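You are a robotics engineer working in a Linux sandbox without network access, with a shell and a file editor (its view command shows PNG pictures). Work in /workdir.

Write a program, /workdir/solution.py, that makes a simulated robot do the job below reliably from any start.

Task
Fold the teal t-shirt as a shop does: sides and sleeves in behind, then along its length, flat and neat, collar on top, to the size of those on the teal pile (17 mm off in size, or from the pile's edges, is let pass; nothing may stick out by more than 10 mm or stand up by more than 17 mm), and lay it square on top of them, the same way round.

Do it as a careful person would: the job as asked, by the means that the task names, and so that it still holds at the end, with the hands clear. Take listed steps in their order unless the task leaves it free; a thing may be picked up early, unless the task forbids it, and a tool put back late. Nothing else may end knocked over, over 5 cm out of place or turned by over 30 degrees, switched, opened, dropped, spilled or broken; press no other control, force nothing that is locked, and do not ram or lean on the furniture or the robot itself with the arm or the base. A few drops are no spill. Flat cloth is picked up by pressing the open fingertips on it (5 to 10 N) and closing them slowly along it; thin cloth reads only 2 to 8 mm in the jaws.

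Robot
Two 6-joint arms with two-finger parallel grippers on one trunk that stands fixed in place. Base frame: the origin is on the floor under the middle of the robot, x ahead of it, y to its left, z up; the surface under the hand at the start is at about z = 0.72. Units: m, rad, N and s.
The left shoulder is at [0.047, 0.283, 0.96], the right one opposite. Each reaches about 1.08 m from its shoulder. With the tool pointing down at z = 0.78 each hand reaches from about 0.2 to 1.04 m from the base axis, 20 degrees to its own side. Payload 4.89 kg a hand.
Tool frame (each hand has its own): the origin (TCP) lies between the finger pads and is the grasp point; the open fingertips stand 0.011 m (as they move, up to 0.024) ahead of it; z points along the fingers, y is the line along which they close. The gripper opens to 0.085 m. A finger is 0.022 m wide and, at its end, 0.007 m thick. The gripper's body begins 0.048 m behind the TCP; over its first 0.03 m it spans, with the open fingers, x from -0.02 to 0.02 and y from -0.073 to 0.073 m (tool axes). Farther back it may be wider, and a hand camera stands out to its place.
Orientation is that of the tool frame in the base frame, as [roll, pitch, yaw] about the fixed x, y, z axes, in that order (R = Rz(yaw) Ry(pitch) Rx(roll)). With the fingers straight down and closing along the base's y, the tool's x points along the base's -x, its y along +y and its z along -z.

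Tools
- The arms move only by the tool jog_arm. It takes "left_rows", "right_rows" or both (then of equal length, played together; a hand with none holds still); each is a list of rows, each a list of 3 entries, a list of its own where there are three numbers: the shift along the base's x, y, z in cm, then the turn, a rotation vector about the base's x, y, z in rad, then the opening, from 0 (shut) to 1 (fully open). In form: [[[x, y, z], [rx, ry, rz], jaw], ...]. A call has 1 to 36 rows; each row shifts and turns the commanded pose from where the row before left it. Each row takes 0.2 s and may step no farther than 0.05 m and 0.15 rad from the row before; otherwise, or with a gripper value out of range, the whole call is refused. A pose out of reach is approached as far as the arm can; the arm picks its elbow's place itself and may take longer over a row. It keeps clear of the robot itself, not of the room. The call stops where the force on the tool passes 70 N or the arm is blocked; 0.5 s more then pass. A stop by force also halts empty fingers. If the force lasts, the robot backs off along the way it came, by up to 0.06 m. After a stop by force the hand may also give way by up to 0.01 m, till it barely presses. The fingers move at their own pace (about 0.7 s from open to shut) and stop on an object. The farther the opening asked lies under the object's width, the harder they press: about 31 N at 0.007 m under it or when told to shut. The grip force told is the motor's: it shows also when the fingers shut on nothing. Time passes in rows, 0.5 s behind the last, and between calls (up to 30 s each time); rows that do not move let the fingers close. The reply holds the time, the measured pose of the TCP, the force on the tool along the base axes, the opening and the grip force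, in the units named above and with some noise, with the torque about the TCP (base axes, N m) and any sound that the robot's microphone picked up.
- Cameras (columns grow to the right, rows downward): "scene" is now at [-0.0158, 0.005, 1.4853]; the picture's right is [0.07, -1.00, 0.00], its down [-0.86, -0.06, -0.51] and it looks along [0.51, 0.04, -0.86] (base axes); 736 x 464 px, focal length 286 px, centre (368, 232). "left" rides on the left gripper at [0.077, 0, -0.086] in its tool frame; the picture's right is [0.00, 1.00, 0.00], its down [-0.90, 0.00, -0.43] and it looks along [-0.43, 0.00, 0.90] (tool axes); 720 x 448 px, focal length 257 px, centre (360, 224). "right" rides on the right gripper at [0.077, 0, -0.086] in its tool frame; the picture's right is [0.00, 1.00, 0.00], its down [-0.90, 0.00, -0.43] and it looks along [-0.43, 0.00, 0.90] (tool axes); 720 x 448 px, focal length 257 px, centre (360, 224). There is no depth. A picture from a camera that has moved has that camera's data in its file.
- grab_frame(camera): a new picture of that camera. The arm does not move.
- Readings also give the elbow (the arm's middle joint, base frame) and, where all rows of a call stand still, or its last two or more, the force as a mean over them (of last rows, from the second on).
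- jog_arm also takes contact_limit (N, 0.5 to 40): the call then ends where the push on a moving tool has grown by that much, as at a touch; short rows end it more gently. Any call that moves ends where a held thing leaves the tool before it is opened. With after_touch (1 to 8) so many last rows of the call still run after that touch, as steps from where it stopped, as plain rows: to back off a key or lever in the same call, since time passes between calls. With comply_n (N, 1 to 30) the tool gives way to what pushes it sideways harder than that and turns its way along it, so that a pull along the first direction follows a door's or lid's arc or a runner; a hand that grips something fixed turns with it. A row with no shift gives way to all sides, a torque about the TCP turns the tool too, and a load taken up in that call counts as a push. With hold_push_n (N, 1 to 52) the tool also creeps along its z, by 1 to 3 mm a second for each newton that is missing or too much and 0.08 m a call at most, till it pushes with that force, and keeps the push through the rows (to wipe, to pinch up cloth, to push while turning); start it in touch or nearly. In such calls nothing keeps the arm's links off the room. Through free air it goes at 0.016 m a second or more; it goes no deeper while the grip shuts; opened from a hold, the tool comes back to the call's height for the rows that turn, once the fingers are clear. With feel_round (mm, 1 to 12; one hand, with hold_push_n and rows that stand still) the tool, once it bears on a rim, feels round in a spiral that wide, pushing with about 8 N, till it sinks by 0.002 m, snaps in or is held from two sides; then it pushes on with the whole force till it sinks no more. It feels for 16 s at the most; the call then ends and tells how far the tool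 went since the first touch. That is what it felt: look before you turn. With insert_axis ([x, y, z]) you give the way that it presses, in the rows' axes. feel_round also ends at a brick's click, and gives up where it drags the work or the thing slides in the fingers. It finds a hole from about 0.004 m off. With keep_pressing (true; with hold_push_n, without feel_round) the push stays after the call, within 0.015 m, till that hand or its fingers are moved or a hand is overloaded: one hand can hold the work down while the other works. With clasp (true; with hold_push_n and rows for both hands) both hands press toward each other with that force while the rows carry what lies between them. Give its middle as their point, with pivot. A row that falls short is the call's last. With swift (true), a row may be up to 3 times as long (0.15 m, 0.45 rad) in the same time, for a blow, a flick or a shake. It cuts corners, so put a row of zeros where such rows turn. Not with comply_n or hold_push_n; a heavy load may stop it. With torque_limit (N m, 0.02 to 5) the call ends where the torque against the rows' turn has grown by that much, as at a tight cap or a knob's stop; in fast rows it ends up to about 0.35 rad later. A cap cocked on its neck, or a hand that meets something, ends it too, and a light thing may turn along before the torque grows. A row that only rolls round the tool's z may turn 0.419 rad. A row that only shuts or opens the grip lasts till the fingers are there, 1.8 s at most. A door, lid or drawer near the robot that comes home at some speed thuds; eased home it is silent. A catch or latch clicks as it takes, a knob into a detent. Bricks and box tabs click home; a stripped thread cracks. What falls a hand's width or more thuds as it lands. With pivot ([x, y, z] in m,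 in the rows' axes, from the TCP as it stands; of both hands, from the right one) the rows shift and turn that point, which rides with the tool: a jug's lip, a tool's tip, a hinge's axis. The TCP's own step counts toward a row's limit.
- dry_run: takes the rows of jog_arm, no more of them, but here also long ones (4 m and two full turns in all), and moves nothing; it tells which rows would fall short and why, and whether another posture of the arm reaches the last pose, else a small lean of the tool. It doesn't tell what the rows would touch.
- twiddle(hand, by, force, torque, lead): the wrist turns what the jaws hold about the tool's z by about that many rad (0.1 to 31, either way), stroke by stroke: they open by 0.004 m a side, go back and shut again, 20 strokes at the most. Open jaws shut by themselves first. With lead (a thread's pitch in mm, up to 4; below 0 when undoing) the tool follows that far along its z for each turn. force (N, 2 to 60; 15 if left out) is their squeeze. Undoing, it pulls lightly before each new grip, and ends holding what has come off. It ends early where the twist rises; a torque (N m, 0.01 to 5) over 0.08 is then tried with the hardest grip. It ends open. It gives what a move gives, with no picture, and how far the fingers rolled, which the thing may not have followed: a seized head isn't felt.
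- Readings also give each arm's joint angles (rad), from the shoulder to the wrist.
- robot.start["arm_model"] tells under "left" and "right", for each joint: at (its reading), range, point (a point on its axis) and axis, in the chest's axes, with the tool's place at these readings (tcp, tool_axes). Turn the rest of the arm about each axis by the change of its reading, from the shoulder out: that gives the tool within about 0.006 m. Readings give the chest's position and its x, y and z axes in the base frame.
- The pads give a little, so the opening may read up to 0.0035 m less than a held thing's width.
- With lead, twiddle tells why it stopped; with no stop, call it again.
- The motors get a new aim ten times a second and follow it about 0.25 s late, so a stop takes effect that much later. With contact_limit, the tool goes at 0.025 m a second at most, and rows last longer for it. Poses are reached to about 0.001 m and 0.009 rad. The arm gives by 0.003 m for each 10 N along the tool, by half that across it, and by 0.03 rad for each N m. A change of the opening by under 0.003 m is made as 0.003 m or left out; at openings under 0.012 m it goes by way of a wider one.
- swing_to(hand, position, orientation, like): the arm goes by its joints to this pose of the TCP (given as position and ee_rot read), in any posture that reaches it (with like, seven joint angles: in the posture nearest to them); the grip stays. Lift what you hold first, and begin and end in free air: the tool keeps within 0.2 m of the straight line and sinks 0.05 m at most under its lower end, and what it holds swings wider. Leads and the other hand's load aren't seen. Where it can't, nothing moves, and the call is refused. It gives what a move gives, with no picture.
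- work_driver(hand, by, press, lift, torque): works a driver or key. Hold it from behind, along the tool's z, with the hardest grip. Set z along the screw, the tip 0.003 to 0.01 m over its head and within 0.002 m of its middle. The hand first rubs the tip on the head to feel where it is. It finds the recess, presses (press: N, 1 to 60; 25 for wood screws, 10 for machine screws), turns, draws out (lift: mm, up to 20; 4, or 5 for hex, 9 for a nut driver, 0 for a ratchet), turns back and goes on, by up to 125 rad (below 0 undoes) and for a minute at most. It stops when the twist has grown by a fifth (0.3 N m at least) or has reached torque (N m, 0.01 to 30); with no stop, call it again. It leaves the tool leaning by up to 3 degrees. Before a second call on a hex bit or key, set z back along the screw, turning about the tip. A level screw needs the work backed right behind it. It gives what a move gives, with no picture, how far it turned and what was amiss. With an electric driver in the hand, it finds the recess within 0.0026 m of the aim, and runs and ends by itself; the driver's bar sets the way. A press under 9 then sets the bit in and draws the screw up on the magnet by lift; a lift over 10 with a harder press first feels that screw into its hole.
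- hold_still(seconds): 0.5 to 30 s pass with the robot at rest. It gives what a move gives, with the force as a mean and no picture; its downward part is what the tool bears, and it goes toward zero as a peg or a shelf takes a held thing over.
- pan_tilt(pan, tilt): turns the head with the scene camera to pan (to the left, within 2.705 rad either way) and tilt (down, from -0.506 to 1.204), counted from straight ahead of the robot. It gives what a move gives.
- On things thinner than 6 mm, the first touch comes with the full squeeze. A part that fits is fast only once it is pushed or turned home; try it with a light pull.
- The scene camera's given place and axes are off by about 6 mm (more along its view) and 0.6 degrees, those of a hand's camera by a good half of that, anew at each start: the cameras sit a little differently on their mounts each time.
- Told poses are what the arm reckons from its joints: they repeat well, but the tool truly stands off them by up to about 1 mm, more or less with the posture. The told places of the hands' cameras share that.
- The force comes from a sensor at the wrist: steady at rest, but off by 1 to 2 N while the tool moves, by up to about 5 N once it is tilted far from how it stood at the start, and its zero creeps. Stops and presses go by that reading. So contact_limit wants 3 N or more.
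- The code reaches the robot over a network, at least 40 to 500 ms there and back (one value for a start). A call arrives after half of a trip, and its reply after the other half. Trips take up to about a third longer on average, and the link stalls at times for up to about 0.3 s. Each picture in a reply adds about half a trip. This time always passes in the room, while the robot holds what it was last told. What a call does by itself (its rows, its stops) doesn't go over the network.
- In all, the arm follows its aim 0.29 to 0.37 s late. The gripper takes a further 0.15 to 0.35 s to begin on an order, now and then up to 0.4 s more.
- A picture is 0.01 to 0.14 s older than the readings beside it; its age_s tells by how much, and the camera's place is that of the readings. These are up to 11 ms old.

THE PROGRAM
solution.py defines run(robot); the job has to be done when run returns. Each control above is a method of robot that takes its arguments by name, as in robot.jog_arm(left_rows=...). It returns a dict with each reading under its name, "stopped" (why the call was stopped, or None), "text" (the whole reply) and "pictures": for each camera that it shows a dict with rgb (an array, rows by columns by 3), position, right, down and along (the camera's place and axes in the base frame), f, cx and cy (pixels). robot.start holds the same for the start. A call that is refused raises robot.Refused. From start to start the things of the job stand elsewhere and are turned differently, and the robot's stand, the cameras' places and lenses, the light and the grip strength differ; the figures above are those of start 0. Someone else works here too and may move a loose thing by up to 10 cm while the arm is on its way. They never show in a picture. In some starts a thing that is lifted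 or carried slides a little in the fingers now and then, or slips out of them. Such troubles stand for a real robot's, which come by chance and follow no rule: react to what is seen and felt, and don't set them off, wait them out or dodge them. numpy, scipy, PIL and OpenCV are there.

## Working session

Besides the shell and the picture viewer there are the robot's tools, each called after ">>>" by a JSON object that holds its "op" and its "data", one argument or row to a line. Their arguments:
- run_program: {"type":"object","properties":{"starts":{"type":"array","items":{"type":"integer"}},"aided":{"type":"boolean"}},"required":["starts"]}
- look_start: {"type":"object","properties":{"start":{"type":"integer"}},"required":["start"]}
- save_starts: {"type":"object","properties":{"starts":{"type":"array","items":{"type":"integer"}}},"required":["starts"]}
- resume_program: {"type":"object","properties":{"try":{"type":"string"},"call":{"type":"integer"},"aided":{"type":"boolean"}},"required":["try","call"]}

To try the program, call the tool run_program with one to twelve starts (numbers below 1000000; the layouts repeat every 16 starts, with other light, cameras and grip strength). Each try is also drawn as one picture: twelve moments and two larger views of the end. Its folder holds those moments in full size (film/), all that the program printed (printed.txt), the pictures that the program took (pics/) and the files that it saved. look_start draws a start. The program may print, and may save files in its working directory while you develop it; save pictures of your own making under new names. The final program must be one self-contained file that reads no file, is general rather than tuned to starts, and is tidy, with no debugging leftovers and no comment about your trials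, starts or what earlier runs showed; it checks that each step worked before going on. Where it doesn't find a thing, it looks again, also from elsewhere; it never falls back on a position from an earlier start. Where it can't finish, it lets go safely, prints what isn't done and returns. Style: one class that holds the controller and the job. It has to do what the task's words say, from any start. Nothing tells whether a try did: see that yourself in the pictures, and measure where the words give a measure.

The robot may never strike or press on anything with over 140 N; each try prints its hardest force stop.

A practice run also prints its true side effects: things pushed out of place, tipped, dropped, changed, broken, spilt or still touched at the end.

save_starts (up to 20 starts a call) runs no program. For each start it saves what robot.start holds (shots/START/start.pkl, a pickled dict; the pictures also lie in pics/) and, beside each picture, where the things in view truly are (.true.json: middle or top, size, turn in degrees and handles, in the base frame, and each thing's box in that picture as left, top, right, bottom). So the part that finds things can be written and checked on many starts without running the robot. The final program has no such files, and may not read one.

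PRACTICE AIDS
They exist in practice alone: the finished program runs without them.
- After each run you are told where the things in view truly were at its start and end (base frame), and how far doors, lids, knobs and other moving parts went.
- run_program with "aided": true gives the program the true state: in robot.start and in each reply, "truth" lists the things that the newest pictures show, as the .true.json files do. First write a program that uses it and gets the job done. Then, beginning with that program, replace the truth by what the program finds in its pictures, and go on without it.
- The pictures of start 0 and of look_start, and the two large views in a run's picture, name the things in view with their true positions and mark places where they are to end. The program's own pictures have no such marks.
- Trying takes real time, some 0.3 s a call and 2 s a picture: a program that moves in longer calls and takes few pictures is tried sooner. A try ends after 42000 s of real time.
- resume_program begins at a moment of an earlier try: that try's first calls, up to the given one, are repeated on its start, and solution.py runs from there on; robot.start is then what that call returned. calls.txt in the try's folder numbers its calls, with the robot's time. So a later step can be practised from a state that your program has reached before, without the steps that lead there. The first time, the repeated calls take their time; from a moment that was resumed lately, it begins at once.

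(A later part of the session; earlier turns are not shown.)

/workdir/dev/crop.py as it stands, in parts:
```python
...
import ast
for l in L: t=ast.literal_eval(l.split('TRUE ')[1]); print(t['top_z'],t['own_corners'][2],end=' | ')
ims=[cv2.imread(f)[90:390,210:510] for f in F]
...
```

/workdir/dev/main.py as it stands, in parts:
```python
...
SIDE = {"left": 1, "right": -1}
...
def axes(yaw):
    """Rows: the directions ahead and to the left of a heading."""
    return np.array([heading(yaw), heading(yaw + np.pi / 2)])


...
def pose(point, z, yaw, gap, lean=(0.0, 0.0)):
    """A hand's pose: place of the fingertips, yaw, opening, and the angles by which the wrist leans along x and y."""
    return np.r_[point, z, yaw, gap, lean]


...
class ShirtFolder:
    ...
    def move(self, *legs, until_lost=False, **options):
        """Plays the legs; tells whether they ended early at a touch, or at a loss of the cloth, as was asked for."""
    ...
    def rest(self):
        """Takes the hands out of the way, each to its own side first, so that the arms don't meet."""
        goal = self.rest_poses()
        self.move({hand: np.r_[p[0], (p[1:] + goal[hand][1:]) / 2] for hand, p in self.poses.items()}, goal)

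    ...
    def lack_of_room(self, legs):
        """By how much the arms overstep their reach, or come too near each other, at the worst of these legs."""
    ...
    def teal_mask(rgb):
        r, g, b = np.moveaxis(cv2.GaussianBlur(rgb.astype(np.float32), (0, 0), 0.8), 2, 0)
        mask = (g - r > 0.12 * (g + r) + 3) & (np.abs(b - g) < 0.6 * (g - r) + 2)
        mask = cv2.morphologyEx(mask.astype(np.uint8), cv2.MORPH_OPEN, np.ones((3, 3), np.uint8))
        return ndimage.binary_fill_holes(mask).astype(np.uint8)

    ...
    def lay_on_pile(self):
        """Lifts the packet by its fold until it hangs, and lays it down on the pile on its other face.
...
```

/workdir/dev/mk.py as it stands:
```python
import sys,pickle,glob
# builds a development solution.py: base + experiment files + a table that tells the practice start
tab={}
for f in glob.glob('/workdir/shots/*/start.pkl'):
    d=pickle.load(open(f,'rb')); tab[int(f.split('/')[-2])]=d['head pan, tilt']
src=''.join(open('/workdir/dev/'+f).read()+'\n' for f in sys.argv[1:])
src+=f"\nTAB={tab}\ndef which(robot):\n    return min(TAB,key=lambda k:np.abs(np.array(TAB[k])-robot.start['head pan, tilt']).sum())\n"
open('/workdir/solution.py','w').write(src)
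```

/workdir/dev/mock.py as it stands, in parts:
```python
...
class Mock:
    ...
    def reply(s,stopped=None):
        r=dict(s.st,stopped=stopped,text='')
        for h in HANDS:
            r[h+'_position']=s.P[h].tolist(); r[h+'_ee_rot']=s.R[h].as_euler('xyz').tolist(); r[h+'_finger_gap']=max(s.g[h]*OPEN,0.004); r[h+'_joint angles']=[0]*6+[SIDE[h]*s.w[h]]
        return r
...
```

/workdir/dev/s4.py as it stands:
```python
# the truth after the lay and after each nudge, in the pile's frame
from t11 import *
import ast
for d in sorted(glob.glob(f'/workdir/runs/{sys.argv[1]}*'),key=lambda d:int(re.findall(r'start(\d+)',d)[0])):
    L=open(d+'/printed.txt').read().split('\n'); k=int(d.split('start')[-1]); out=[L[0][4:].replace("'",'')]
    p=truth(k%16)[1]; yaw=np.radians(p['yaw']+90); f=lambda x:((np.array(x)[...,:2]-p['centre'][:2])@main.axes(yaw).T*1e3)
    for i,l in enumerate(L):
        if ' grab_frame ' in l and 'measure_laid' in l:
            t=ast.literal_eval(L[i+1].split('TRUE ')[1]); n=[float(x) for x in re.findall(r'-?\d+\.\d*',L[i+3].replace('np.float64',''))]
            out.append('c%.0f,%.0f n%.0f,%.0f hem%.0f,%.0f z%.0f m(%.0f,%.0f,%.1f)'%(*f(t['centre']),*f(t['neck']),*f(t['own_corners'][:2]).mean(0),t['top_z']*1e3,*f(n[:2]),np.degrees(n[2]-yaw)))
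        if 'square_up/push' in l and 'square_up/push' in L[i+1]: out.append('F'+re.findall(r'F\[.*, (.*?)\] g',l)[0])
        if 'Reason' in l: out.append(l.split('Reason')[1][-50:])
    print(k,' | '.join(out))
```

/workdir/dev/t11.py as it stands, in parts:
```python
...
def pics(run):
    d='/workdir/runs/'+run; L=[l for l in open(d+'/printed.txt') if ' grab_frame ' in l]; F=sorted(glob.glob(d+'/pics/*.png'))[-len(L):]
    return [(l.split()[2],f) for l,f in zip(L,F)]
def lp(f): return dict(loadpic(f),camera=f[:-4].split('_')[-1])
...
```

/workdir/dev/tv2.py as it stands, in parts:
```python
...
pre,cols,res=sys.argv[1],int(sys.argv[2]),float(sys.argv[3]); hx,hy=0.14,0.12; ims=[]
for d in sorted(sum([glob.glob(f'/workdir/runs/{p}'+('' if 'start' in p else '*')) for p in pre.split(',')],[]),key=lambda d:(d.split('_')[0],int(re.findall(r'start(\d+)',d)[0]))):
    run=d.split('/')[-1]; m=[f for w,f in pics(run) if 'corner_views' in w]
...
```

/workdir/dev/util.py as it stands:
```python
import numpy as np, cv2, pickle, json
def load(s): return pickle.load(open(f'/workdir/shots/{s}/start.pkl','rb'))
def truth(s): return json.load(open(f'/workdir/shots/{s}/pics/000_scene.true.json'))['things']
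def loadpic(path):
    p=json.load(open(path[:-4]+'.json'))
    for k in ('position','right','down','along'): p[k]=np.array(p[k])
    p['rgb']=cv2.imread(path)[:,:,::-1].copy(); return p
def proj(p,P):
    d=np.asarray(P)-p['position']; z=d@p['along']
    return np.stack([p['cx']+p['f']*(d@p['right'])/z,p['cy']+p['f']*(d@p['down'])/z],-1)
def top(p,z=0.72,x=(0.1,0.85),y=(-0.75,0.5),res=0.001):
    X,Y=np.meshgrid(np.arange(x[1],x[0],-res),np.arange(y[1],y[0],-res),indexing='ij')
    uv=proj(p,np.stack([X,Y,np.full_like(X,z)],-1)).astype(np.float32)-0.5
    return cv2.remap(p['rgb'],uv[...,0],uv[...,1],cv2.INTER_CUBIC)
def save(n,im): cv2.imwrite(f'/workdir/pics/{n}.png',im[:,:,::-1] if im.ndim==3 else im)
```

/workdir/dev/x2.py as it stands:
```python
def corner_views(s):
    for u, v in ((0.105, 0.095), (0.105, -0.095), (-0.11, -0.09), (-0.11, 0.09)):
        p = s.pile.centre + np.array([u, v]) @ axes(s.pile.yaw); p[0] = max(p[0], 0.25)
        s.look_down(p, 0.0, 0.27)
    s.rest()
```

```bash
cd /workdir/dev; python3 tv2.py 036 4 0.0008; python3 s4.py 036; for k in 4 5 6 7 8 11 12 14 23 39 55 71; do echo -n "$k: "; grep -E "^M (measure_first)" ../runs/036_start$k/printed.txt; done
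```

```text
036_start4 far 117 near 116 sides far 98/98 mid 95/94 near 86/87
036_start5 far 118 near 117 sides far 92/98 mid 89/94 near 84/88
036_start6 far 136 near 139 sides far 90/118 mid 94/119 near 82/119
036_start7 far 122 near 114 sides far 103/98 mid 100/94 near 85/90
036_start8 far 117 near 115 sides far 98/98 mid 91/93 near 86/87
036_start11 far 114 near 119 sides far 93/97 mid 88/94 near 82/88
036_start12 far 118 near 118 sides far 90/99 mid 88/94 near 84/89
036_start14 far 114 near 118 sides far 94/98 mid 89/95 near 83/90
036_start23 far 120 near 118 sides far 96/99 mid 89/96 near 82/90
036_start39 far 118 near 115 sides far 98/97 mid 89/93 near 84/87
036_start55 far 108 near 119 sides far 98/98 mid 94/94 near 87/89
036_start71 far 115 near 118 sides far 94/98 mid 88/95 near 82/90
4 {} | c-6,2 n106,19 hem97,-7 z793 m(5,3,0.6) | F2.8 | c-8,1 n101,17 hem97,-7 z794 m(1,4,0.2)
5 {} | c-4,-1 n107,2 hem97,-8 z794 m(4,-1,-1.0)
6 {} | c9,9 n116,-28 hem103,32 z792 m(15,12,76.8) | F3.8 | c-8,-22 n28,-128 hem76,-42 z796 m(9,-10,36.8) | F2.6 | c-14,-15 n5,-125 hem73,-45 z796 m(4,-9,21.0) |  edges lie [30.  4. 34. 48.] mm beyond the pile's.
7 {} | c-6,3 n109,-3 hem90,14 z797 m(3,1,0.7)
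8 {} | c-5,-1 n106,2 hem99,-2 z794 m(2,0,1.0)
11 {} | c-14,1 n102,3 hem86,5 z793 m(-7,-1,2.3)
12 {} | c-14,-4 n106,-12 hem79,-7 z798 m(-3,-5,-0.8)
14 {} | c-11,-0 n102,5 hem89,3 z794 m(-3,-1,0.9)
23 {QUICK: 1} | c-7,0 n107,3 hem96,-4 z795 m(1,-2,1.3)
39 {TUCK: array([0.0075, 0.009 ])} | c-6,-1 n106,2 hem98,-2 z794 m(4,-1,0.5)
55 {QUICK: 1} | c-15,0 n95,8 hem84,-12 z790 m(-8,1,1.2)
71 {} | c-9,-1 n103,3 hem87,-3 z793 m(-2,-2,-0.4)
4: M measure_first_fold fold_right_side [-0.0014  0.0007]
5: M measure_first_fold fold_right_side [-0.0016  0.0024]
6: M measure_first_fold fold_right_side [-0.0024 -0.0002]
7: M measure_first_fold fold_right_side [-0.0025 -0.001 ]
8: M measure_first_fold fold_right_side [-0.003 -0.   ]
11: M measure_first_fold fold_right_side [-0.0018  0.0002]
12: M measure_first_fold fold_right_side [-0.0006 -0.0005]
14: M measure_first_fold fold_right_side [-0.0023  0.0013]
23: M measure_first_fold fold_right_side [-0.0026  0.    ]
39: M measure_first_fold fold_right_side [-0.0026  0.0011]
55: M measure_first_fold fold_right_side [-0.0002  0.0005]
71: M measure_first_fold fold_right_side [0.    0.001]
```

View /workdir/pics/t.png

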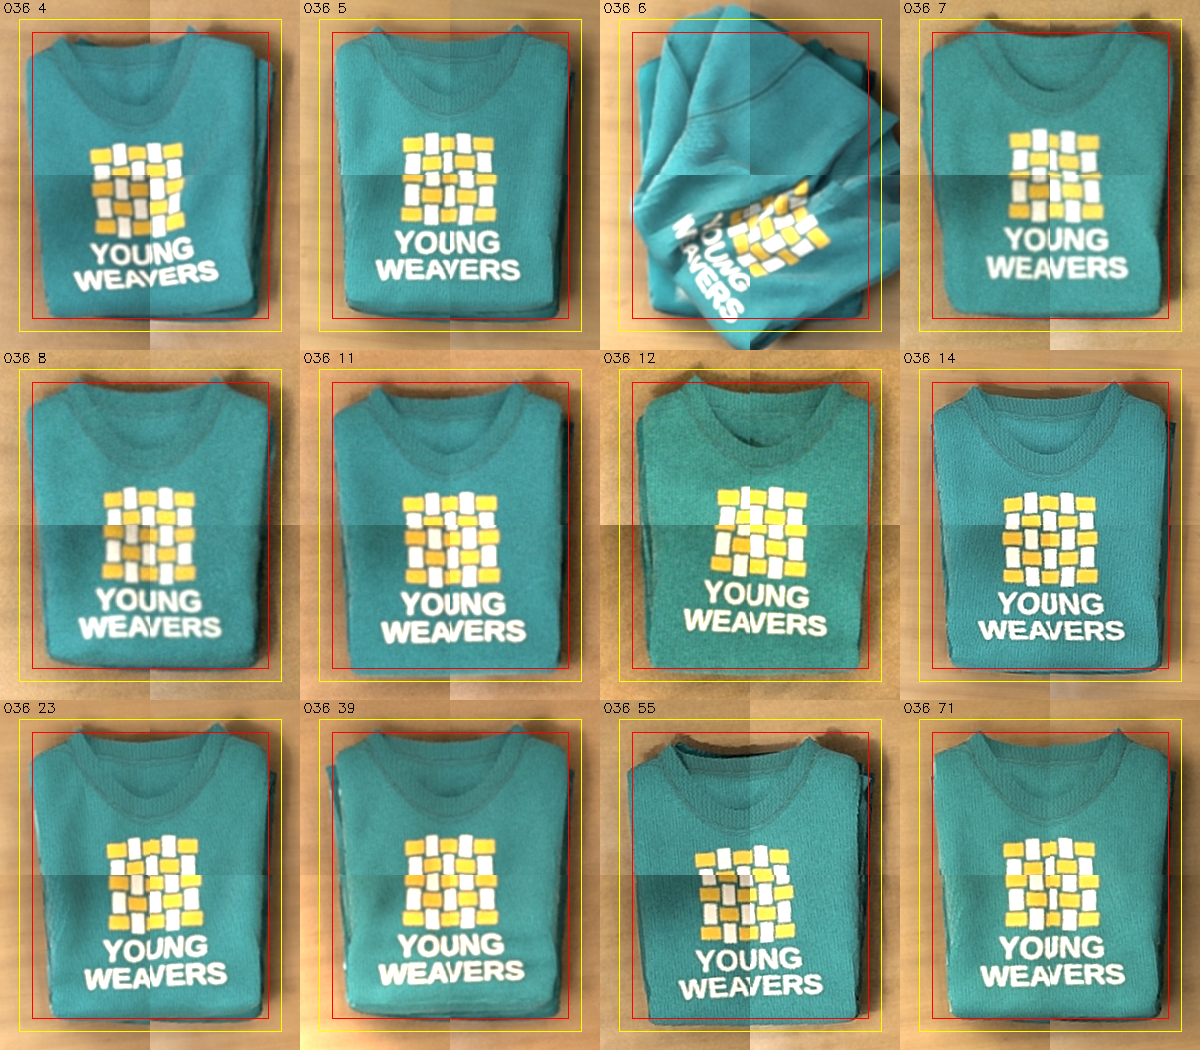

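```bash
cd /workdir/dev; cat mont.py; grep -n -E "^#|^M |KEEP" ../runs/036_start6/printed.txt | sed -n '75,175p' | cut -c1-230; python3 - <<'E'
from t11 import *
for w,f in pics('036_start6')[-32:]: print(w,f.split('/')[-1])
E
```

```text
import sys,cv2,numpy as np,glob
# mont.py cols scale files...
cols=int(sys.argv[1]); sc=float(sys.argv[2]); fs=sys.argv[3:]
ims=[]
for f in fs:
    im=cv2.imread(f); im=cv2.resize(im,(int(720*sc),int(448*sc)),interpolation=cv2.INTER_AREA)
    cv2.putText(im,f.split('/')[-1],(4,14),0,0.45,(0,0,255),1); ims.append(im)
while len(ims)%cols: ims.append(ims[0]*0)
cv2.imwrite('/workdir/pics/m.png',np.vstack([np.hstack(ims[i:i+cols]) for i in range(0,len(ims),cols)]))
101:#60 jog_arm fold_right_side/measure_first_fold/rest t=118.4 real=378  | l [0.4799, 0.36, 1.0113] F[-0.8, -0.7, -0.1] g0.0851 0.2 | r [0.4805, -0.36, 1.0108] F[0.0, -0.8, 0.5] g0.0851 0.0
102:M measure_first_fold fold_right_side [-0.0024 -0.0002]
103:#61 jog_arm fold_right_side/fold_side/pinch/come_down t=123.9 real=381  | l [0.2719, -0.1019, 0.9153] F[-1.0, 0.4, 0.1] g0.043 0.0 | r [0.533, -0.2251, 0.9144] F[0.6, -0.5, 1.2] g0.043 0.1
104:#62 grab_frame fold_right_side/fold_side/pinch/come_down/has_moved t=None real=382 
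106:#63 grab_frame fold_right_side/fold_side/pinch/come_down/has_moved t=None real=382 
108:M has_moved come_down False
109:#64 jog_arm fold_right_side/fold_side/pinch/come_down t=127.0 real=390  | l [0.2722, -0.1017, 0.7452] F[0.1, -0.5, 0.4] g0.043 0.1 | r [0.5328, -0.2252, 0.7452] F[0.3, 0.4, 1.4] g0.043 0.1
110:#65 jog_arm fold_right_side/fold_side/pinch t=129.7 real=433  | l [0.2749, -0.0827, 0.7457] F[-1.2, -2.8, 7.1] g0.0046 14.1 | r [0.5455, -0.2114, 0.7461] F[-2.0, -0.5, 7.3] g0.0053 6.0
111:M pinch fold_side True
112:#66 dry_run fold_right_side/fold_side/turn_over/falling_short t=None real=438 
113:#67 jog_arm fold_right_side/fold_side/turn_over t=134.9 real=584  | l [0.293, 0.0267, 0.7484] F[-3.6, -2.6, 0.2] g0.0035 22.6 | r [0.5793, 0.0549, 0.7569] F[1.6, 1.7, -0.4] g0.0046 3.8
114:#68 jog_arm fold_right_side/fold_side/turn_over t=138.6 real=632  | l [0.2961, 0.0459, 0.8938] F[-0.8, -0.4, -0.1] g0.0217 0.1 | r [0.5716, 0.0729, 0.9026] F[0.5, 0.7, 1.1] g0.0224 0.1
115:#69 jog_arm fold_right_side/fold_side/turn_over/rest t=143.9 real=635  | l [0.4795, 0.3613, 1.011] F[-0.4, -0.5, 0.5] g0.0851 0.0 | r [0.4789, -0.3603, 1.0118] F[-0.8, 0.5, 0.7] g0.0851 0.1
116:M turn_over fold_side True
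117:M fold_right_side <genexpr> True
118:KEEP strip 69
119:#70 jog_arm fold_length/measure_box t=147.4 real=637  | l [0.4796, 0.3617, 1.0107] F[-0.7, -0.5, 0.3] g0.0851 0.1 | r [0.4815, 0.066, 1.0715] F[1.4, 0.1, 1.3] g0.0851 0.1
120:#71 grab_frame fold_length/measure_box t=None real=638 
122:M measure_box fold_length (array([0.4697, 0.0187]), np.float64(-0.1598), np.float64(0.4545), np.float64(0.1718))
123:#72 jog_arm fold_length/pinch/come_down t=150.9 real=640  | l [0.2684, 0.1168, 0.9157] F[-0.6, 0.0, 0.5] g0.0441 0.0 | r [0.2485, -0.0123, 0.9156] F[-0.5, 0.6, 1.1] g0.0444 0.1
124:#73 grab_frame fold_length/pinch/come_down/has_moved t=None real=641 
126:#74 grab_frame fold_length/pinch/come_down/has_moved t=None real=641 
128:M has_moved come_down False
129:#75 jog_arm fold_length/pinch/come_down t=154.1 real=653  | l [0.2687, 0.1168, 0.7462] F[-0.7, -0.4, 1.1] g0.0441 0.1 | r [0.2487, -0.0122, 0.746] F[-0.2, 0.4, 2.2] g0.0448 0.0
130:#76 jog_arm fold_length/pinch t=156.8 real=694  | l [0.2879, 0.113, 0.7474] F[-2.8, -0.2, 6.7] g0.0059 4.8 | r [0.267, -0.0147, 0.7476] F[-1.8, 1.2, 7.1] g0.0049 6.4
131:M pinch fold_length True
132:#77 jog_arm fold_length t=159.9 real=739  | l [0.315, 0.1088, 0.8898] F[-0.8, -0.2, 0.2] g0.0056 3.2 | r [0.2943, -0.02, 0.8905] F[-0.4, 0.5, 0.4] g0.0046 6.9
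133:#78 grab_frame fold_length t=None real=743 
135:#79 grab_frame fold_length t=None real=749 
137:#80 dry_run fold_length/turn_over/falling_short t=None real=756 
138:#81 jog_arm fold_length/turn_over t=164.0 real=811  | l [0.5677, 0.0713, 0.7613] F[-1.3, -1.3, 1.7] g0.0053 3.1 | r [0.5487, -0.0579, 0.7612] F[0.6, -0.3, 0.8] g0.0046 6.6
139:#82 jog_arm fold_length/turn_over t=167.4 real=849  | l [0.5913, 0.068, 0.9039] F[-0.2, -0.3, 0.5] g0.0262 0.1 | r [0.5726, -0.0614, 0.9044] F[-0.4, 0.0, 0.7] g0.0262 0.2
140:#83 jog_arm fold_length/turn_over/rest t=170.4 real=851  | l [0.4804, 0.3597, 1.0106] F[-0.4, -0.4, 0.2] g0.0847 0.0 | r [0.4803, -0.3605, 1.0112] F[0.2, -0.2, 1.2] g0.0847 0.1
141:M turn_over fold_length True
142:M fold_length <genexpr> True
143:KEEP packet 83
144:#84 jog_arm turn_round/measure_packet/measure_box t=173.8 real=853  | l [0.4807, 0.3597, 1.0106] F[-0.2, -0.6, 0.7] g0.0847 0.1 | r [0.5157, 0.0207, 1.0309] F[-0.4, 0.1, 1.8] g0.0847 0.0
145:#85 grab_frame turn_round/measure_packet/measure_box t=None real=854 
147:M measure_box measure_packet (array([0.4704, 0.0199]), np.float64(-0.1611), np.float64(0.2216), np.float64(0.1753))
148:#86 jog_arm turn_round/come_down t=177.9 real=856  | r [0.4711, 0.0185, 0.9151] F[0.3, 0.5, 0.7] g0.0819 0.0
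149:#87 grab_frame turn_round/come_down/has_moved t=None real=856 
151:M has_moved come_down False
152:#88 jog_arm turn_round/come_down t=181.4 real=884  | r [0.4709, 0.0194, 0.7455] F[-0.3, 0.7, 1.6] g0.0791 0.7
153:#89 jog_arm turn_round/push t=187.9 real=1044  | r [0.471, 0.0193, 0.7423] F[0.3, 0.7, 3.3] g0.0791 0.5
154:#90 jog_arm turn_round/push t=189.4 real=1066  | r [0.4699, 0.0191, 0.8649] F[-0.1, 0.4, 1.4] g0.0791 0.1
155:M turn_round <genexpr> False
156:#91 jog_arm turn_round/measure_packet/measure_box t=193.5 real=1068  | l [0.4797, 0.3597, 1.0111] F[-0.5, -0.7, 0.0] g0.0847 0.2 | r [0.5175, 0.0196, 1.03] F[0.4, 0.7, 1.5] g0.0851 0.0
157:#92 grab_frame turn_round/measure_packet/measure_box t=None real=1069 
159:M measure_box measure_packet (array([0.4718, 0.0146]), np.float64(3.0912), np.float64(0.223), np.float64(0.1742))
160:M turn_round <genexpr> True
161:KEEP spun 92
162:#93 jog_arm lay_on_pile/measure_pile/measure_box t=197.6 real=1071  | l [0.4798, 0.3596, 1.0111] F[-0.4, -0.7, 0.6] g0.0847 0.1 | r [0.4406, -0.457, 1.0902] F[-0.1, 0.4, 1.4] g0.0851 0.0
163:#94 grab_frame lay_on_pile/measure_pile/measure_box t=None real=1072 
165:M measure_box measure_pile (array([ 0.3925, -0.457 ]), np.float64(0.0848), np.float64(0.2255), np.float64(0.1827))
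166:#95 jog_arm lay_on_pile/turn_round/measure_packet/measure_box t=201.5 real=1074  | l [0.4797, 0.3598, 1.0111] F[-0.4, -0.4, 0.8] g0.0847 0.1 | r [0.5202, 0.0151, 1.0304] F[0.3, 0.5, 1.1] g0.0851 0.1
167:#96 grab_frame lay_on_pile/turn_round/measure_packet/measure_box t=None real=1074 
169:M measure_box measure_packet (array([0.4718, 0.0145]), np.float64(3.0909), np.float64(0.2231), np.float64(0.1742))
170:M turn_round lay_on_pile True
171:KEEP spun 96
172:#97 jog_arm lay_on_pile/rest t=204.8 real=1076  | l [0.4803, 0.3593, 1.011] F[-1.0, -0.1, 0.5] g0.0847 0.1 | r [0.4791, -0.3601, 1.0105] F[-0.9, 0.4, 0.6] g0.0851 0.1
173:#98 jog_arm lay_on_pile/pinch/come_down t=209.4 real=1080  | l [0.5798, 0.0785, 0.9182] F[-0.6, -0.2, 0.7] g0.0486 0.0 | r [0.5722, -0.06, 0.9178] F[0.3, -0.1, 1.0] g0.0486 0.0
174:#99 grab_frame lay_on_pile/pinch/come_down/has_moved t=None real=1081 
176:#100 grab_frame lay_on_pile/pinch/come_down/has_moved t=None real=1082 
178:M has_moved come_down False
179:#101 jog_arm lay_on_pile/pinch/come_down t=212.6 real=1099  | l [0.5805, 0.0786, 0.7489] F[-0.6, -0.5, 1.9] g0.0493 0.1 | r [0.5721, -0.06, 0.7492] F[-0.3, -0.5, 1.5] g0.0486 1.0
180:#102 jog_arm lay_on_pile/pinch t=215.5 real=1174  | l [0.5587, 0.0791, 0.7512] F[1.3, -1.1, 6.2] g0.0063 6.8 | r [0.5504, -0.0591, 0.7513] F[1.9, 0.4, 6.3] g0.0077 13.8
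181:M pinch lay_on_pile True
182:#103 jog_arm lay_on_pile t=218.8 real=1246  | l [0.4105, 0.088, 1.0079] F[-0.5, -0.5, 0.4] g0.0049 3.2 | r [0.404, -0.0533, 1.0081] F[-0.5, 0.3, 0.3] g0.0077 13.2
183:#104 jog_arm lay_on_pile t=223.1 real=1305  | l [0.5005, -0.3726, 1.0029] F[0.4, 1.0, -1.6] g0.0049 2.5 | r [0.5156, -0.5136, 1.0038] F[-1.3, 1.7, -0.5] g0.0073 12.3
184:#105 grab_frame lay_on_pile/has_moved t=None real=1309 
186:#106 grab_frame lay_on_pile/has_moved t=None real=1314 
188:M has_moved lay_on_pile False
189:#107 jog_arm lay_on_pile t=228.7 real=1400  | l [0.317, -0.3925, 0.7964] F[-0.5, -1.1, 3.4] g0.0032 22.9 | r [0.326, -0.5331, 0.7976] F[0.6, -0.7, 4.9] g0.0066 11.0
190:#108 jog_arm lay_on_pile t=233.4 real=1437  | l [0.3849, -0.2922, 0.9059] F[-1.0, -1.0, 1.1] g0.0353 0.1 | r [0.3937, -0.5142, 0.9042] F[-0.4, 0.2, 1.1] g0.0353 0.0
191:#109 jog_arm lay_on_pile/rest t=237.7 real=1440  | l [0.4792, 0.3614, 1.0095] F[-0.3, -1.0, 0.7] g0.0851 0.1 | r [0.4793, -0.36, 1.0102] F[-0.4, 0.2, 0.6] g0.0851 0.1
192:M lay_on_pile <genexpr> True
193:KEEP laid 109
194:#110 jog_arm square_up/measure_laid/measure_box t=240.4 real=1441  | l [0.4793, 0.361, 1.0096] F[-0.2, -0.9, 0.7] g0.0851 0.0 | r [0.4392, -0.4576, 0.9603] F[-0.2, -0.1, 1.1] g0.0851 0.1
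195:#111 grab_frame square_up/measure_laid/measure_box t=None real=1442 
198:M measure_box measure_laid (array([ 0.4083, -0.4422]), np.float64(1.4103), np.float64(0.2543), np.float64(0.2077))
199:#112 jog_arm square_up t=245.8 real=1457  | r [0.3774, -0.4579, 0.7828] F[0.3, -0.2, 2.0] g0.0794 0.2
200:#113 jog_arm square_up/push t=250.5 real=1518  | r [0.363, -0.4698, 0.7809] F[1.6, 1.1, 3.8] g0.0794 0.7
201:#114 jog_arm square_up/push t=252.2 real=1534  | r [0.3633, -0.4706, 0.9023] F[-0.5, 0.8, 0.7] g0.0791 0.0
202:#115 jog_arm square_up/measure_laid/measure_box t=254.3 real=1537  | l [0.4796, 0.3604, 1.011] F[-0.3, -0.1, 0.5] g0.0851 0.1 | r [0.4401, -0.4564, 0.9607] F[0.4, -0.6, 1.3] g0.0843 0.1
203:#116 grab_frame square_up/measure_laid/measure_box t=None real=1537 
206:M measure_box measure_laid (array([ 0.4039, -0.4642]), np.float64(0.7118), np.float64(0.2664), np.float64(0.1963))
207:#117 jog_arm square_up t=259.0 real=1546  | r [0.3779, -0.4584, 0.7827] F[0.1, 0.4, 2.4] g0.0815 0.4
208:#118 jog_arm square_up/push t=262.7 real=1589  | r [0.369, -0.4351, 0.7808] F[0.5, -0.4, 2.6] g0.0801 1.3
209:#119 jog_arm square_up/push t=264.2 real=1603  | r [0.3691, -0.4345, 0.9026] F[-0.2, 0.5, 0.1] g0.0794 0.1
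210:#120 jog_arm square_up/measure_laid/measure_box t=267.3 real=1607  | l [0.4796, 0.3603, 1.011] F[-0.2, -0.2, 0.5] g0.0851 0.2 | r [0.44, -0.456, 0.9605] F[0.3, 0.3, 1.7] g0.0851 0.2
211:#121 grab_frame square_up/measure_laid/measure_box t=None real=1608 
214:M measure_box measure_laid (array([ 0.3984, -0.4642]), np.float64(0.4362), np.float64(0.2802), np.float64(0.1907))
215:#122 jog_arm square_up/rest t=270.2 real=1609  | l [0.4796, 0.3605, 1.011] F[-0.2, 0.1, 0.4] g0.0851 0.1 | r [0.4799, -0.3601, 1.0112] F[-0.3, 0.2, 0.9] g0.0851 0.0
216:#123 jog_arm let_go t=274.1 real=1611  | l [0.4796, 0.3603, 1.1229] F[0.0, -0.1, 0.4] g0.0395 0.1 | r [0.48, -0.3601, 1.1226] F[-0.4, 0.2, 0.3] g0.0399 0.0
217:#124 jog_arm let_go/rest t=275.8 real=1612  | l [0.48, 0.3604, 1.0113] F[-0.5, -0.3, 0.6] g0.0851 0.0 | r [0.4801, -0.3604, 1.0113] F[-0.2, 0.1, 1.5] g0.0851 0.1
219:#125 jog_arm corner_views t=278.5 real=1613  | l [0.4799, 0.3605, 1.0115] F[-0.3, 0.1, 0.6] g0.0851 0.0 | r [0.5367, -0.3543, 1.0011] F[0.1, 0.0, 1.4] g0.0851 0.0
220:#126 grab_frame corner_views t=None real=1614 
222:#127 jog_arm corner_views t=281.2 real=1615  | l [0.48, 0.36, 1.0108] F[-0.2, -0.2, 1.1] g0.0851 0.0 | r [0.5526, -0.5429, 1.0005] F[-0.2, 0.2, 1.7] g0.0851 0.0
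223:#128 grab_frame corner_views t=None real=1615 
225:#129 jog_arm corner_views t=283.8 real=1617  | l [0.48, 0.3599, 1.0108] F[-0.1, -0.2, 0.8] g0.0851 0.1 | r [0.3383, -0.5551, 1.0004] F[0.1, -0.5, 0.8] g0.0851 0.0
226:#130 grab_frame corner_views t=None real=1617 
fold_left_side/survey/measure_shirt 047_right.png
fold_left_side/survey/measure_shirt 049_left.png
fold_left_side/survey/measure_shirt 050_right.png
fold_left_side/survey/find_pile/measure_pile/measure_box 053_right.png
fold_left_side/survey/find_pile/measure_pile/measure_box 055_right.png
fold_left_side/fold_side/pinch/come_down/has_moved 059_right.png
fold_left_side/fold_side/pinch/come_down/has_moved 061_left.png
fold_right_side/measure_first_fold/spot_shirt/looks_about 072_scene.png
fold_right_side/measure_first_fold 074_right.png
fold_right_side/fold_side/pinch/come_down/has_moved 078_left.png
fold_right_side/fold_side/pinch/come_down/has_moved 079_right.png
fold_length/measure_box 090_right.png
fold_length/pinch/come_down/has_moved 092_left.png
fold_length/pinch/come_down/has_moved 093_right.png
fold_length 099_left.png
fold_length 100_right.png
turn_round/measure_packet/measure_box 107_right.png
turn_round/come_down/has_moved 109_right.png
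turn_round/measure_packet/measure_box 116_right.png
lay_on_pile/measure_pile/measure_box 118_right.png
lay_on_pile/turn_round/measure_packet/measure_box 120_right.png
lay_on_pile/pinch/come_down/has_moved 124_left.png
lay_on_pile/pinch/come_down/has_moved 125_right.png
lay_on_pile/has_moved 131_left.png
lay_on_pile/has_moved 132_right.png
square_up/measure_laid/measure_box 138_right.png
square_up/measure_laid/measure_box 144_right.png
square_up/measure_laid/measure_box 150_right.png
corner_views 156_right.png
corner_views 158_right.png
corner_views 160_right.png
corner_views 162_right.png
```

```bash
cd /workdir/runs/036_start6/pics; ls | sed -n '1,400p' | grep png | tr '\n' ' ' | cut -c1-1500; ls ../film; python3 ../../../dev/mont.py 2 0.85 090_right.png 120_right.png 131_left.png 132_right.png 138_right.png $(ls ../film/09*)
```

```text
000_left.png 000_right.png 000_scene.png 002_scene.png 008_left.png 009_right.png 012_left.png 013_right.png 015_left.png 016_right.png 019_right.png 021_right.png 028_right.png 032_left.png 033_right.png 040_scene.png 042_left.png 043_right.png 046_left.png 047_right.png 049_left.png 050_right.png 053_right.png 055_right.png 059_right.png 061_left.png 072_scene.png 074_right.png 078_left.png 079_right.png 090_right.png 092_left.png 093_right.png 099_left.png 100_right.png 107_right.png 109_right.png 116_right.png 118_right.png 120_right.png 124_left.png 125_right.png 131_left.png 132_right.png 138_right.png 144_right.png 150_right.png 156_right.png 158_right.png 160_right.png 162_right.png 
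00_0s.png
01_20s.png
02_41s.png
03_60s.png
04_85s.png
05_102s.png
06_118s.png
07_144s.png
08_170s.png
09_219s.png
10_259s.png
11_289s.png
```

View /workdir/pics/m.png

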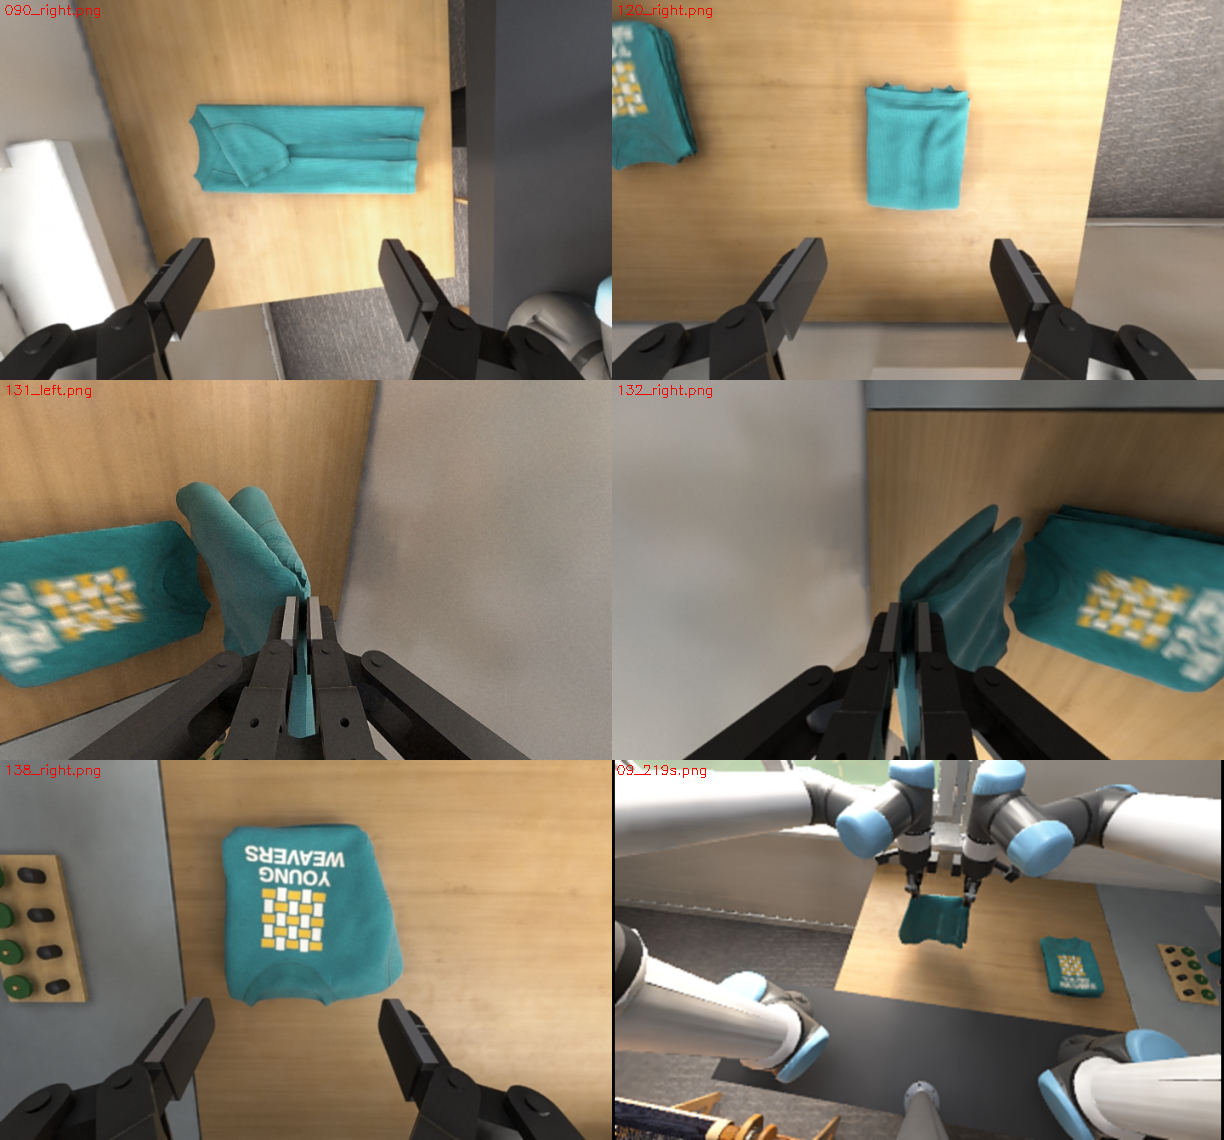

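```bash
cd /workdir/dev; cat > s5.py <<'E'
# grips at the fold against how much the packet widened
from t11 import *
import ast
for d in sorted(sum([glob.glob(f'/workdir/runs/{p}*') for p in sys.argv[1:]],[]),key=lambda d:(d.split('_')[0],int(re.findall(r'start(\d+)',d)[0]))):
    L=open(d+'/printed.txt').read().replace('np.float64','').split('\n'); g=[];W=[]; T=None
    for i,l in enumerate(L):
        if re.match(r'#\d+ jog_arm lay_on_pile(/pinch)? t',l):
            x=[float(a)*1e3 for a in re.findall(r' g(\S+) ',l)]
            if len(x)==2 and x[0]<20: g.append('%.1f/%.1f'%tuple(x))
        if l.startswith('M measure_box measure_packet'): W=[float(re.findall(r'-?\d+\.\d*',l)[-1])]
        if l.startswith('M measure_box measure_laid'): W.append(float(re.findall(r'-?\d+\.\d*',l)[-1]))
        if ' grab_frame ' in l and 'measure_laid' in l and T is None: T=ast.literal_eval(L[i+1].split('TRUE ')[1])
    if T is None: continue
    p=truth(int(d.split('start')[-1])%16)[1]; f=lambda x:((np.array(x)[...,:2]-p['centre'][:2])@main.axes(np.radians(p['yaw']+90)).T*1e3)
    c=f(T['own_corners'])
    print(d.split('/')[-1].replace('_start',' '),' '.join(g[-4:]),'w',np.round(np.array(W[:2])*1e3).astype(int),'hem %.0f,%.0f cuffs %.0f,%.0f neck %.0f,%.0f z%.0f'%(*c[:,1],*f(T['neck']),T['top_z']*1e3), L[0][4:].replace("'",'') if L[0].startswith('PAR') and sys.argv[-1]>'036' else '')
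E
python3 s5.py 030 031 036
```

```text
030 2 7.3/7.9 6.9/7.6 6.9/7.6 6.9/7.3 w [178 188] hem 38,-43 cuffs 54,-53 neck 106,-1 z791 
030 15 8.1/7.5 7.3/7.3 6.8/6.8 7.3/6.8 w [197 198] hem 58,-52 cuffs 31,-34 neck 109,8 z794 
031 0 7.0/8.0 6.7/7.7 6.4/7.0 6.1/6.7 w [181 189] hem 45,-43 cuffs 49,-50 neck 114,-4 z793 
031 1 7.2/7.2 6.8/6.8 6.4/6.8 6.4/6.8 w [177 186] hem 42,-37 cuffs 46,-51 neck 110,-2 z795 
031 2 7.6/7.3 7.3/6.9 6.9/6.3 6.9/6.9 w [180 194] hem 26,-43 cuffs 48,-44 neck 111,0 z792 
031 3 7.3/7.7 6.6/7.3 6.3/7.3 6.3/6.6 w [180 191] hem 33,-54 cuffs 42,-46 neck 105,3 z791 
031 6 3.8/6.6 3.5/6.3 3.2/6.3 3.2/5.9 w [170 184] hem 58,-43 cuffs -100,-32 neck 113,-17 z797 
031 7 7.2/6.7 6.5/6.5 6.0/6.5 5.3/6.5 w [176 201] hem 45,-62 cuffs 33,-29 neck 107,-10 z799 
031 8 6.9/7.1 6.4/7.1 6.4/6.9 6.9/6.9 w [174 188] hem 50,-49 cuffs 47,-49 neck 103,10 z793 
031 9 7.3/7.3 6.7/6.7 6.7/6.7 6.7/6.7 w [181 188] hem 36,-42 cuffs 52,-49 neck 100,2 z794 
031 10 7.7/7.9 6.8/7.3 6.4/7.3 6.4/7.3 w [180 189] hem 30,-48 cuffs 45,-53 neck 111,-0 z791 
031 11 7.5/7.3 6.7/7.3 6.7/6.7 6.7/6.7 w [182 193] hem 39,-31 cuffs 53,-42 neck 107,5 z792 
031 13 7.2/7.5 6.8/7.2 6.4/7.2 6.4/7.2 w [180 191] hem 38,-40 cuffs 50,-51 neck 101,-10 z797 
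031 15 8.1/8.1 7.5/7.5 7.3/7.3 6.8/6.8 w [184 191] hem 51,-42 cuffs 46,-41 neck 108,2 z796 
036 4 7.0/8.1 6.7/7.0 6.7/7.0 6.3/6.7 w [172 185] hem 38,-51 cuffs 51,-54 neck 106,19 z793 
036 5 6.0/8.1 6.0/7.3 5.7/7.3 5.7/7.3 w [171 183] hem 33,-49 cuffs 48,-58 neck 107,2 z794 
036 6 6.3/7.7 4.9/7.7 4.9/7.3 3.2/6.6 w [174 208] hem 111,-46 cuffs 50,88 neck 116,-28 z792 
036 7 6.7/7.6 6.0/6.7 5.3/6.5 4.3/6.5 w [177 195] hem 66,-39 cuffs 51,-39 neck 109,-3 z797 
036 8 8.0/7.6 7.1/7.1 6.9/7.1 7.1/7.1 w [175 184] hem 46,-51 cuffs 52,-54 neck 106,2 z794 
036 11 7.3/7.3 6.7/6.7 6.5/6.7 6.5/6.7 w [177 182] hem 30,-20 cuffs 58,-57 neck 102,3 z793 
036 12 6.4/7.6 6.4/7.2 6.0/6.8 6.0/6.8 w [177 182] hem 29,-43 cuffs 40,-64 neck 106,-12 z798 
036 14 7.2/7.2 6.4/6.4 6.4/6.4 6.4/6.4 w [174 182] hem 38,-31 cuffs 53,-59 neck 102,5 z794 
036 23 7.0/8.1 6.7/7.0 6.3/7.0 6.3/7.0 w [177 186] hem 37,-45 cuffs 49,-56 neck 107,3 z795 
036 39 6.8/6.8 6.1/6.5 6.1/6.5 6.1/6.5 w [167 179] hem 43,-47 cuffs 50,-64 neck 106,2 z794 
036 55 8.1/8.1 7.5/7.3 7.3/6.8 7.5/7.3 w [173 182] hem 28,-53 cuffs 56,-55 neck 95,8 z790 
036 71 7.2/8.0 6.8/7.2 6.4/6.8 6.4/6.4 w [175 183] hem 33,-39 cuffs 48,-58 neck 103,3 z793 
```

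```bash
cd /workdir/dev; cat > t13.py <<'E'
from t11 import *
rows=[]
for run in sys.argv[2:]:
    P=[f for w,f in pics(run) if sys.argv[1] in w][-2:]; r=[]
    for f in P:
        im=lp(f)['rgb'][90:350,200:520]; k=main.ShirtFolder.teal_mask(im)>0
        im=np.clip(im*(140/np.median(im[k][:,1])),0,255).astype(np.uint8); cv2.putText(im,run+f[-9:-4],(3,12),0,0.45,(255,0,0),1); r.append(im)
    rows.append(np.hstack(r))
save('m',np.vstack([np.hstack(rows[i:i+2]) for i in range(0,len(rows),2)]))
E
python3 t13.py lay_on_pile/has_moved 036_start6 036_start7 031_start7 036_start5 036_start55 036_start8 031_start2 036_start4
```

```text
Traceback (most recent call last):
  File "/workdir/dev/t13.py", line 8, in <module>
    rows.append(np.hstack(r))
                ~~~~~~~~~^^^
ValueError: need at least one array to concatenate
```

View /workdir/pics/m.png

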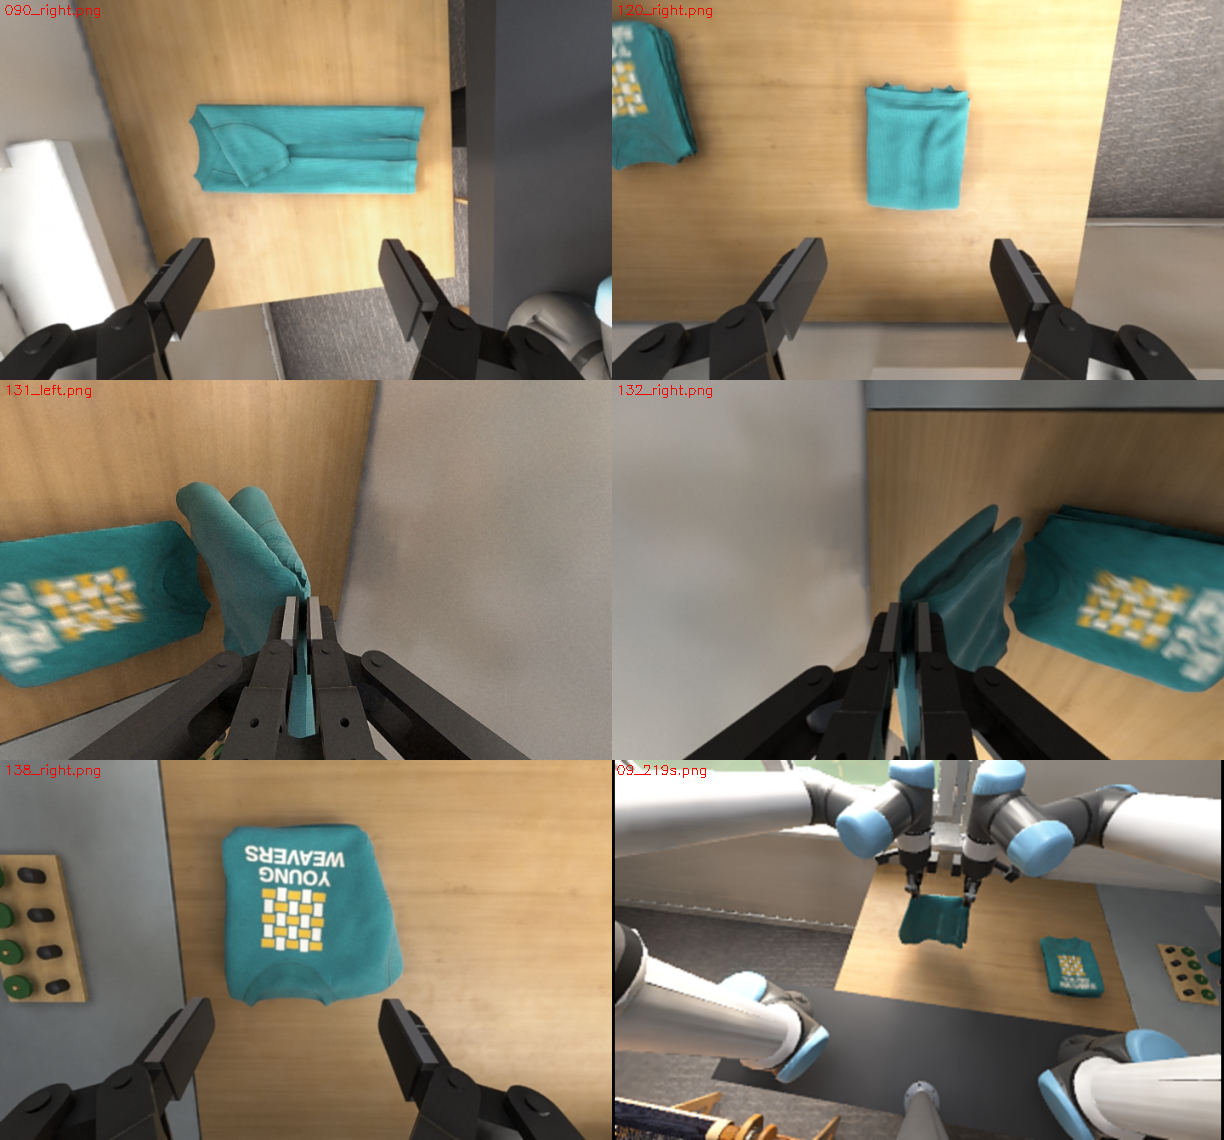

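```bash
cd /workdir/dev; python3 t13.py lay_on_pile/has_moved 036_start6 036_start7 031_start7 036_start5 036_start11 036_start8 031_start2 036_start4
```

```text
(no output)
```

View /workdir/pics/m.png

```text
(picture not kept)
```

```bash
cd /workdir/dev; cat > e14.py <<'E'
def experiment(robot, k):
    s = ShirtFolder(robot); s.rest()
    for lean in (0, 0.05, 0.1):
        for span in (0.08, 0.066, 0.063, 0.06, 0.057, 0.054, 0.051, 0.048):
            if span + 0.1 * lean < 0.05: break
            leg = {h: pose((0.55, sd * span), 0.9, -sd * np.pi / 2, 0.049, (0.18, sd * lean)) for h, sd in SIDE.items()}
            print('TRY', lean, span, s.lack_of_room([leg]))
            try: s.move(leg, {'rows': 2})
            except Exception as e: print('STOP', e, s.reply['text'][:300]); break
        s.rest()
E
cd ..; python3 dev/mk.py main.py trace.py x2.py e14.py
```

```text
(no output)
```

>>> {"op": "run_program", "data": {
  "starts": [7],
  "aided": true
}}

```text
start 7: the program ran to its end; ended at 51 s after 27 calls; force stops 0; side effects: none; picture: runs/037_start7/film.png
truly, at the start (base frame, m): teal t-shirt middle [0.477, 0.01, 0.722], its own corners (two of the hem, then the upper outer ends) [[0.238, -0.146, 0.722], [0.254, 0.187, 0.722], [0.604, 0.256, 0.723], [0.58, -0.248, 0.723]], the middle of its top edge [0.68, 0.0, 0.722], 100% lying open; folded teal t-shirt middle [0.462, -0.446, 0.751], turned -97.0 degrees; folded teal t-shirt middle [0.46, -0.46, 0.73], turned -99.0 degrees
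truly, at the end (base frame, m): teal t-shirt middle [0.477, 0.01, 0.722], its own corners (two of the hem, then the upper outer ends) [[0.238, -0.146, 0.722], [0.254, 0.187, 0.722], [0.604, 0.256, 0.723], [0.58, -0.248, 0.723]], the middle of its top edge [0.68, 0.0, 0.722], 100% lying open; folded teal t-shirt middle [0.462, -0.446, 0.751], turned -97.0 degrees; folded teal t-shirt middle [0.46, -0.46, 0.73], turned -99.0 degrees
```

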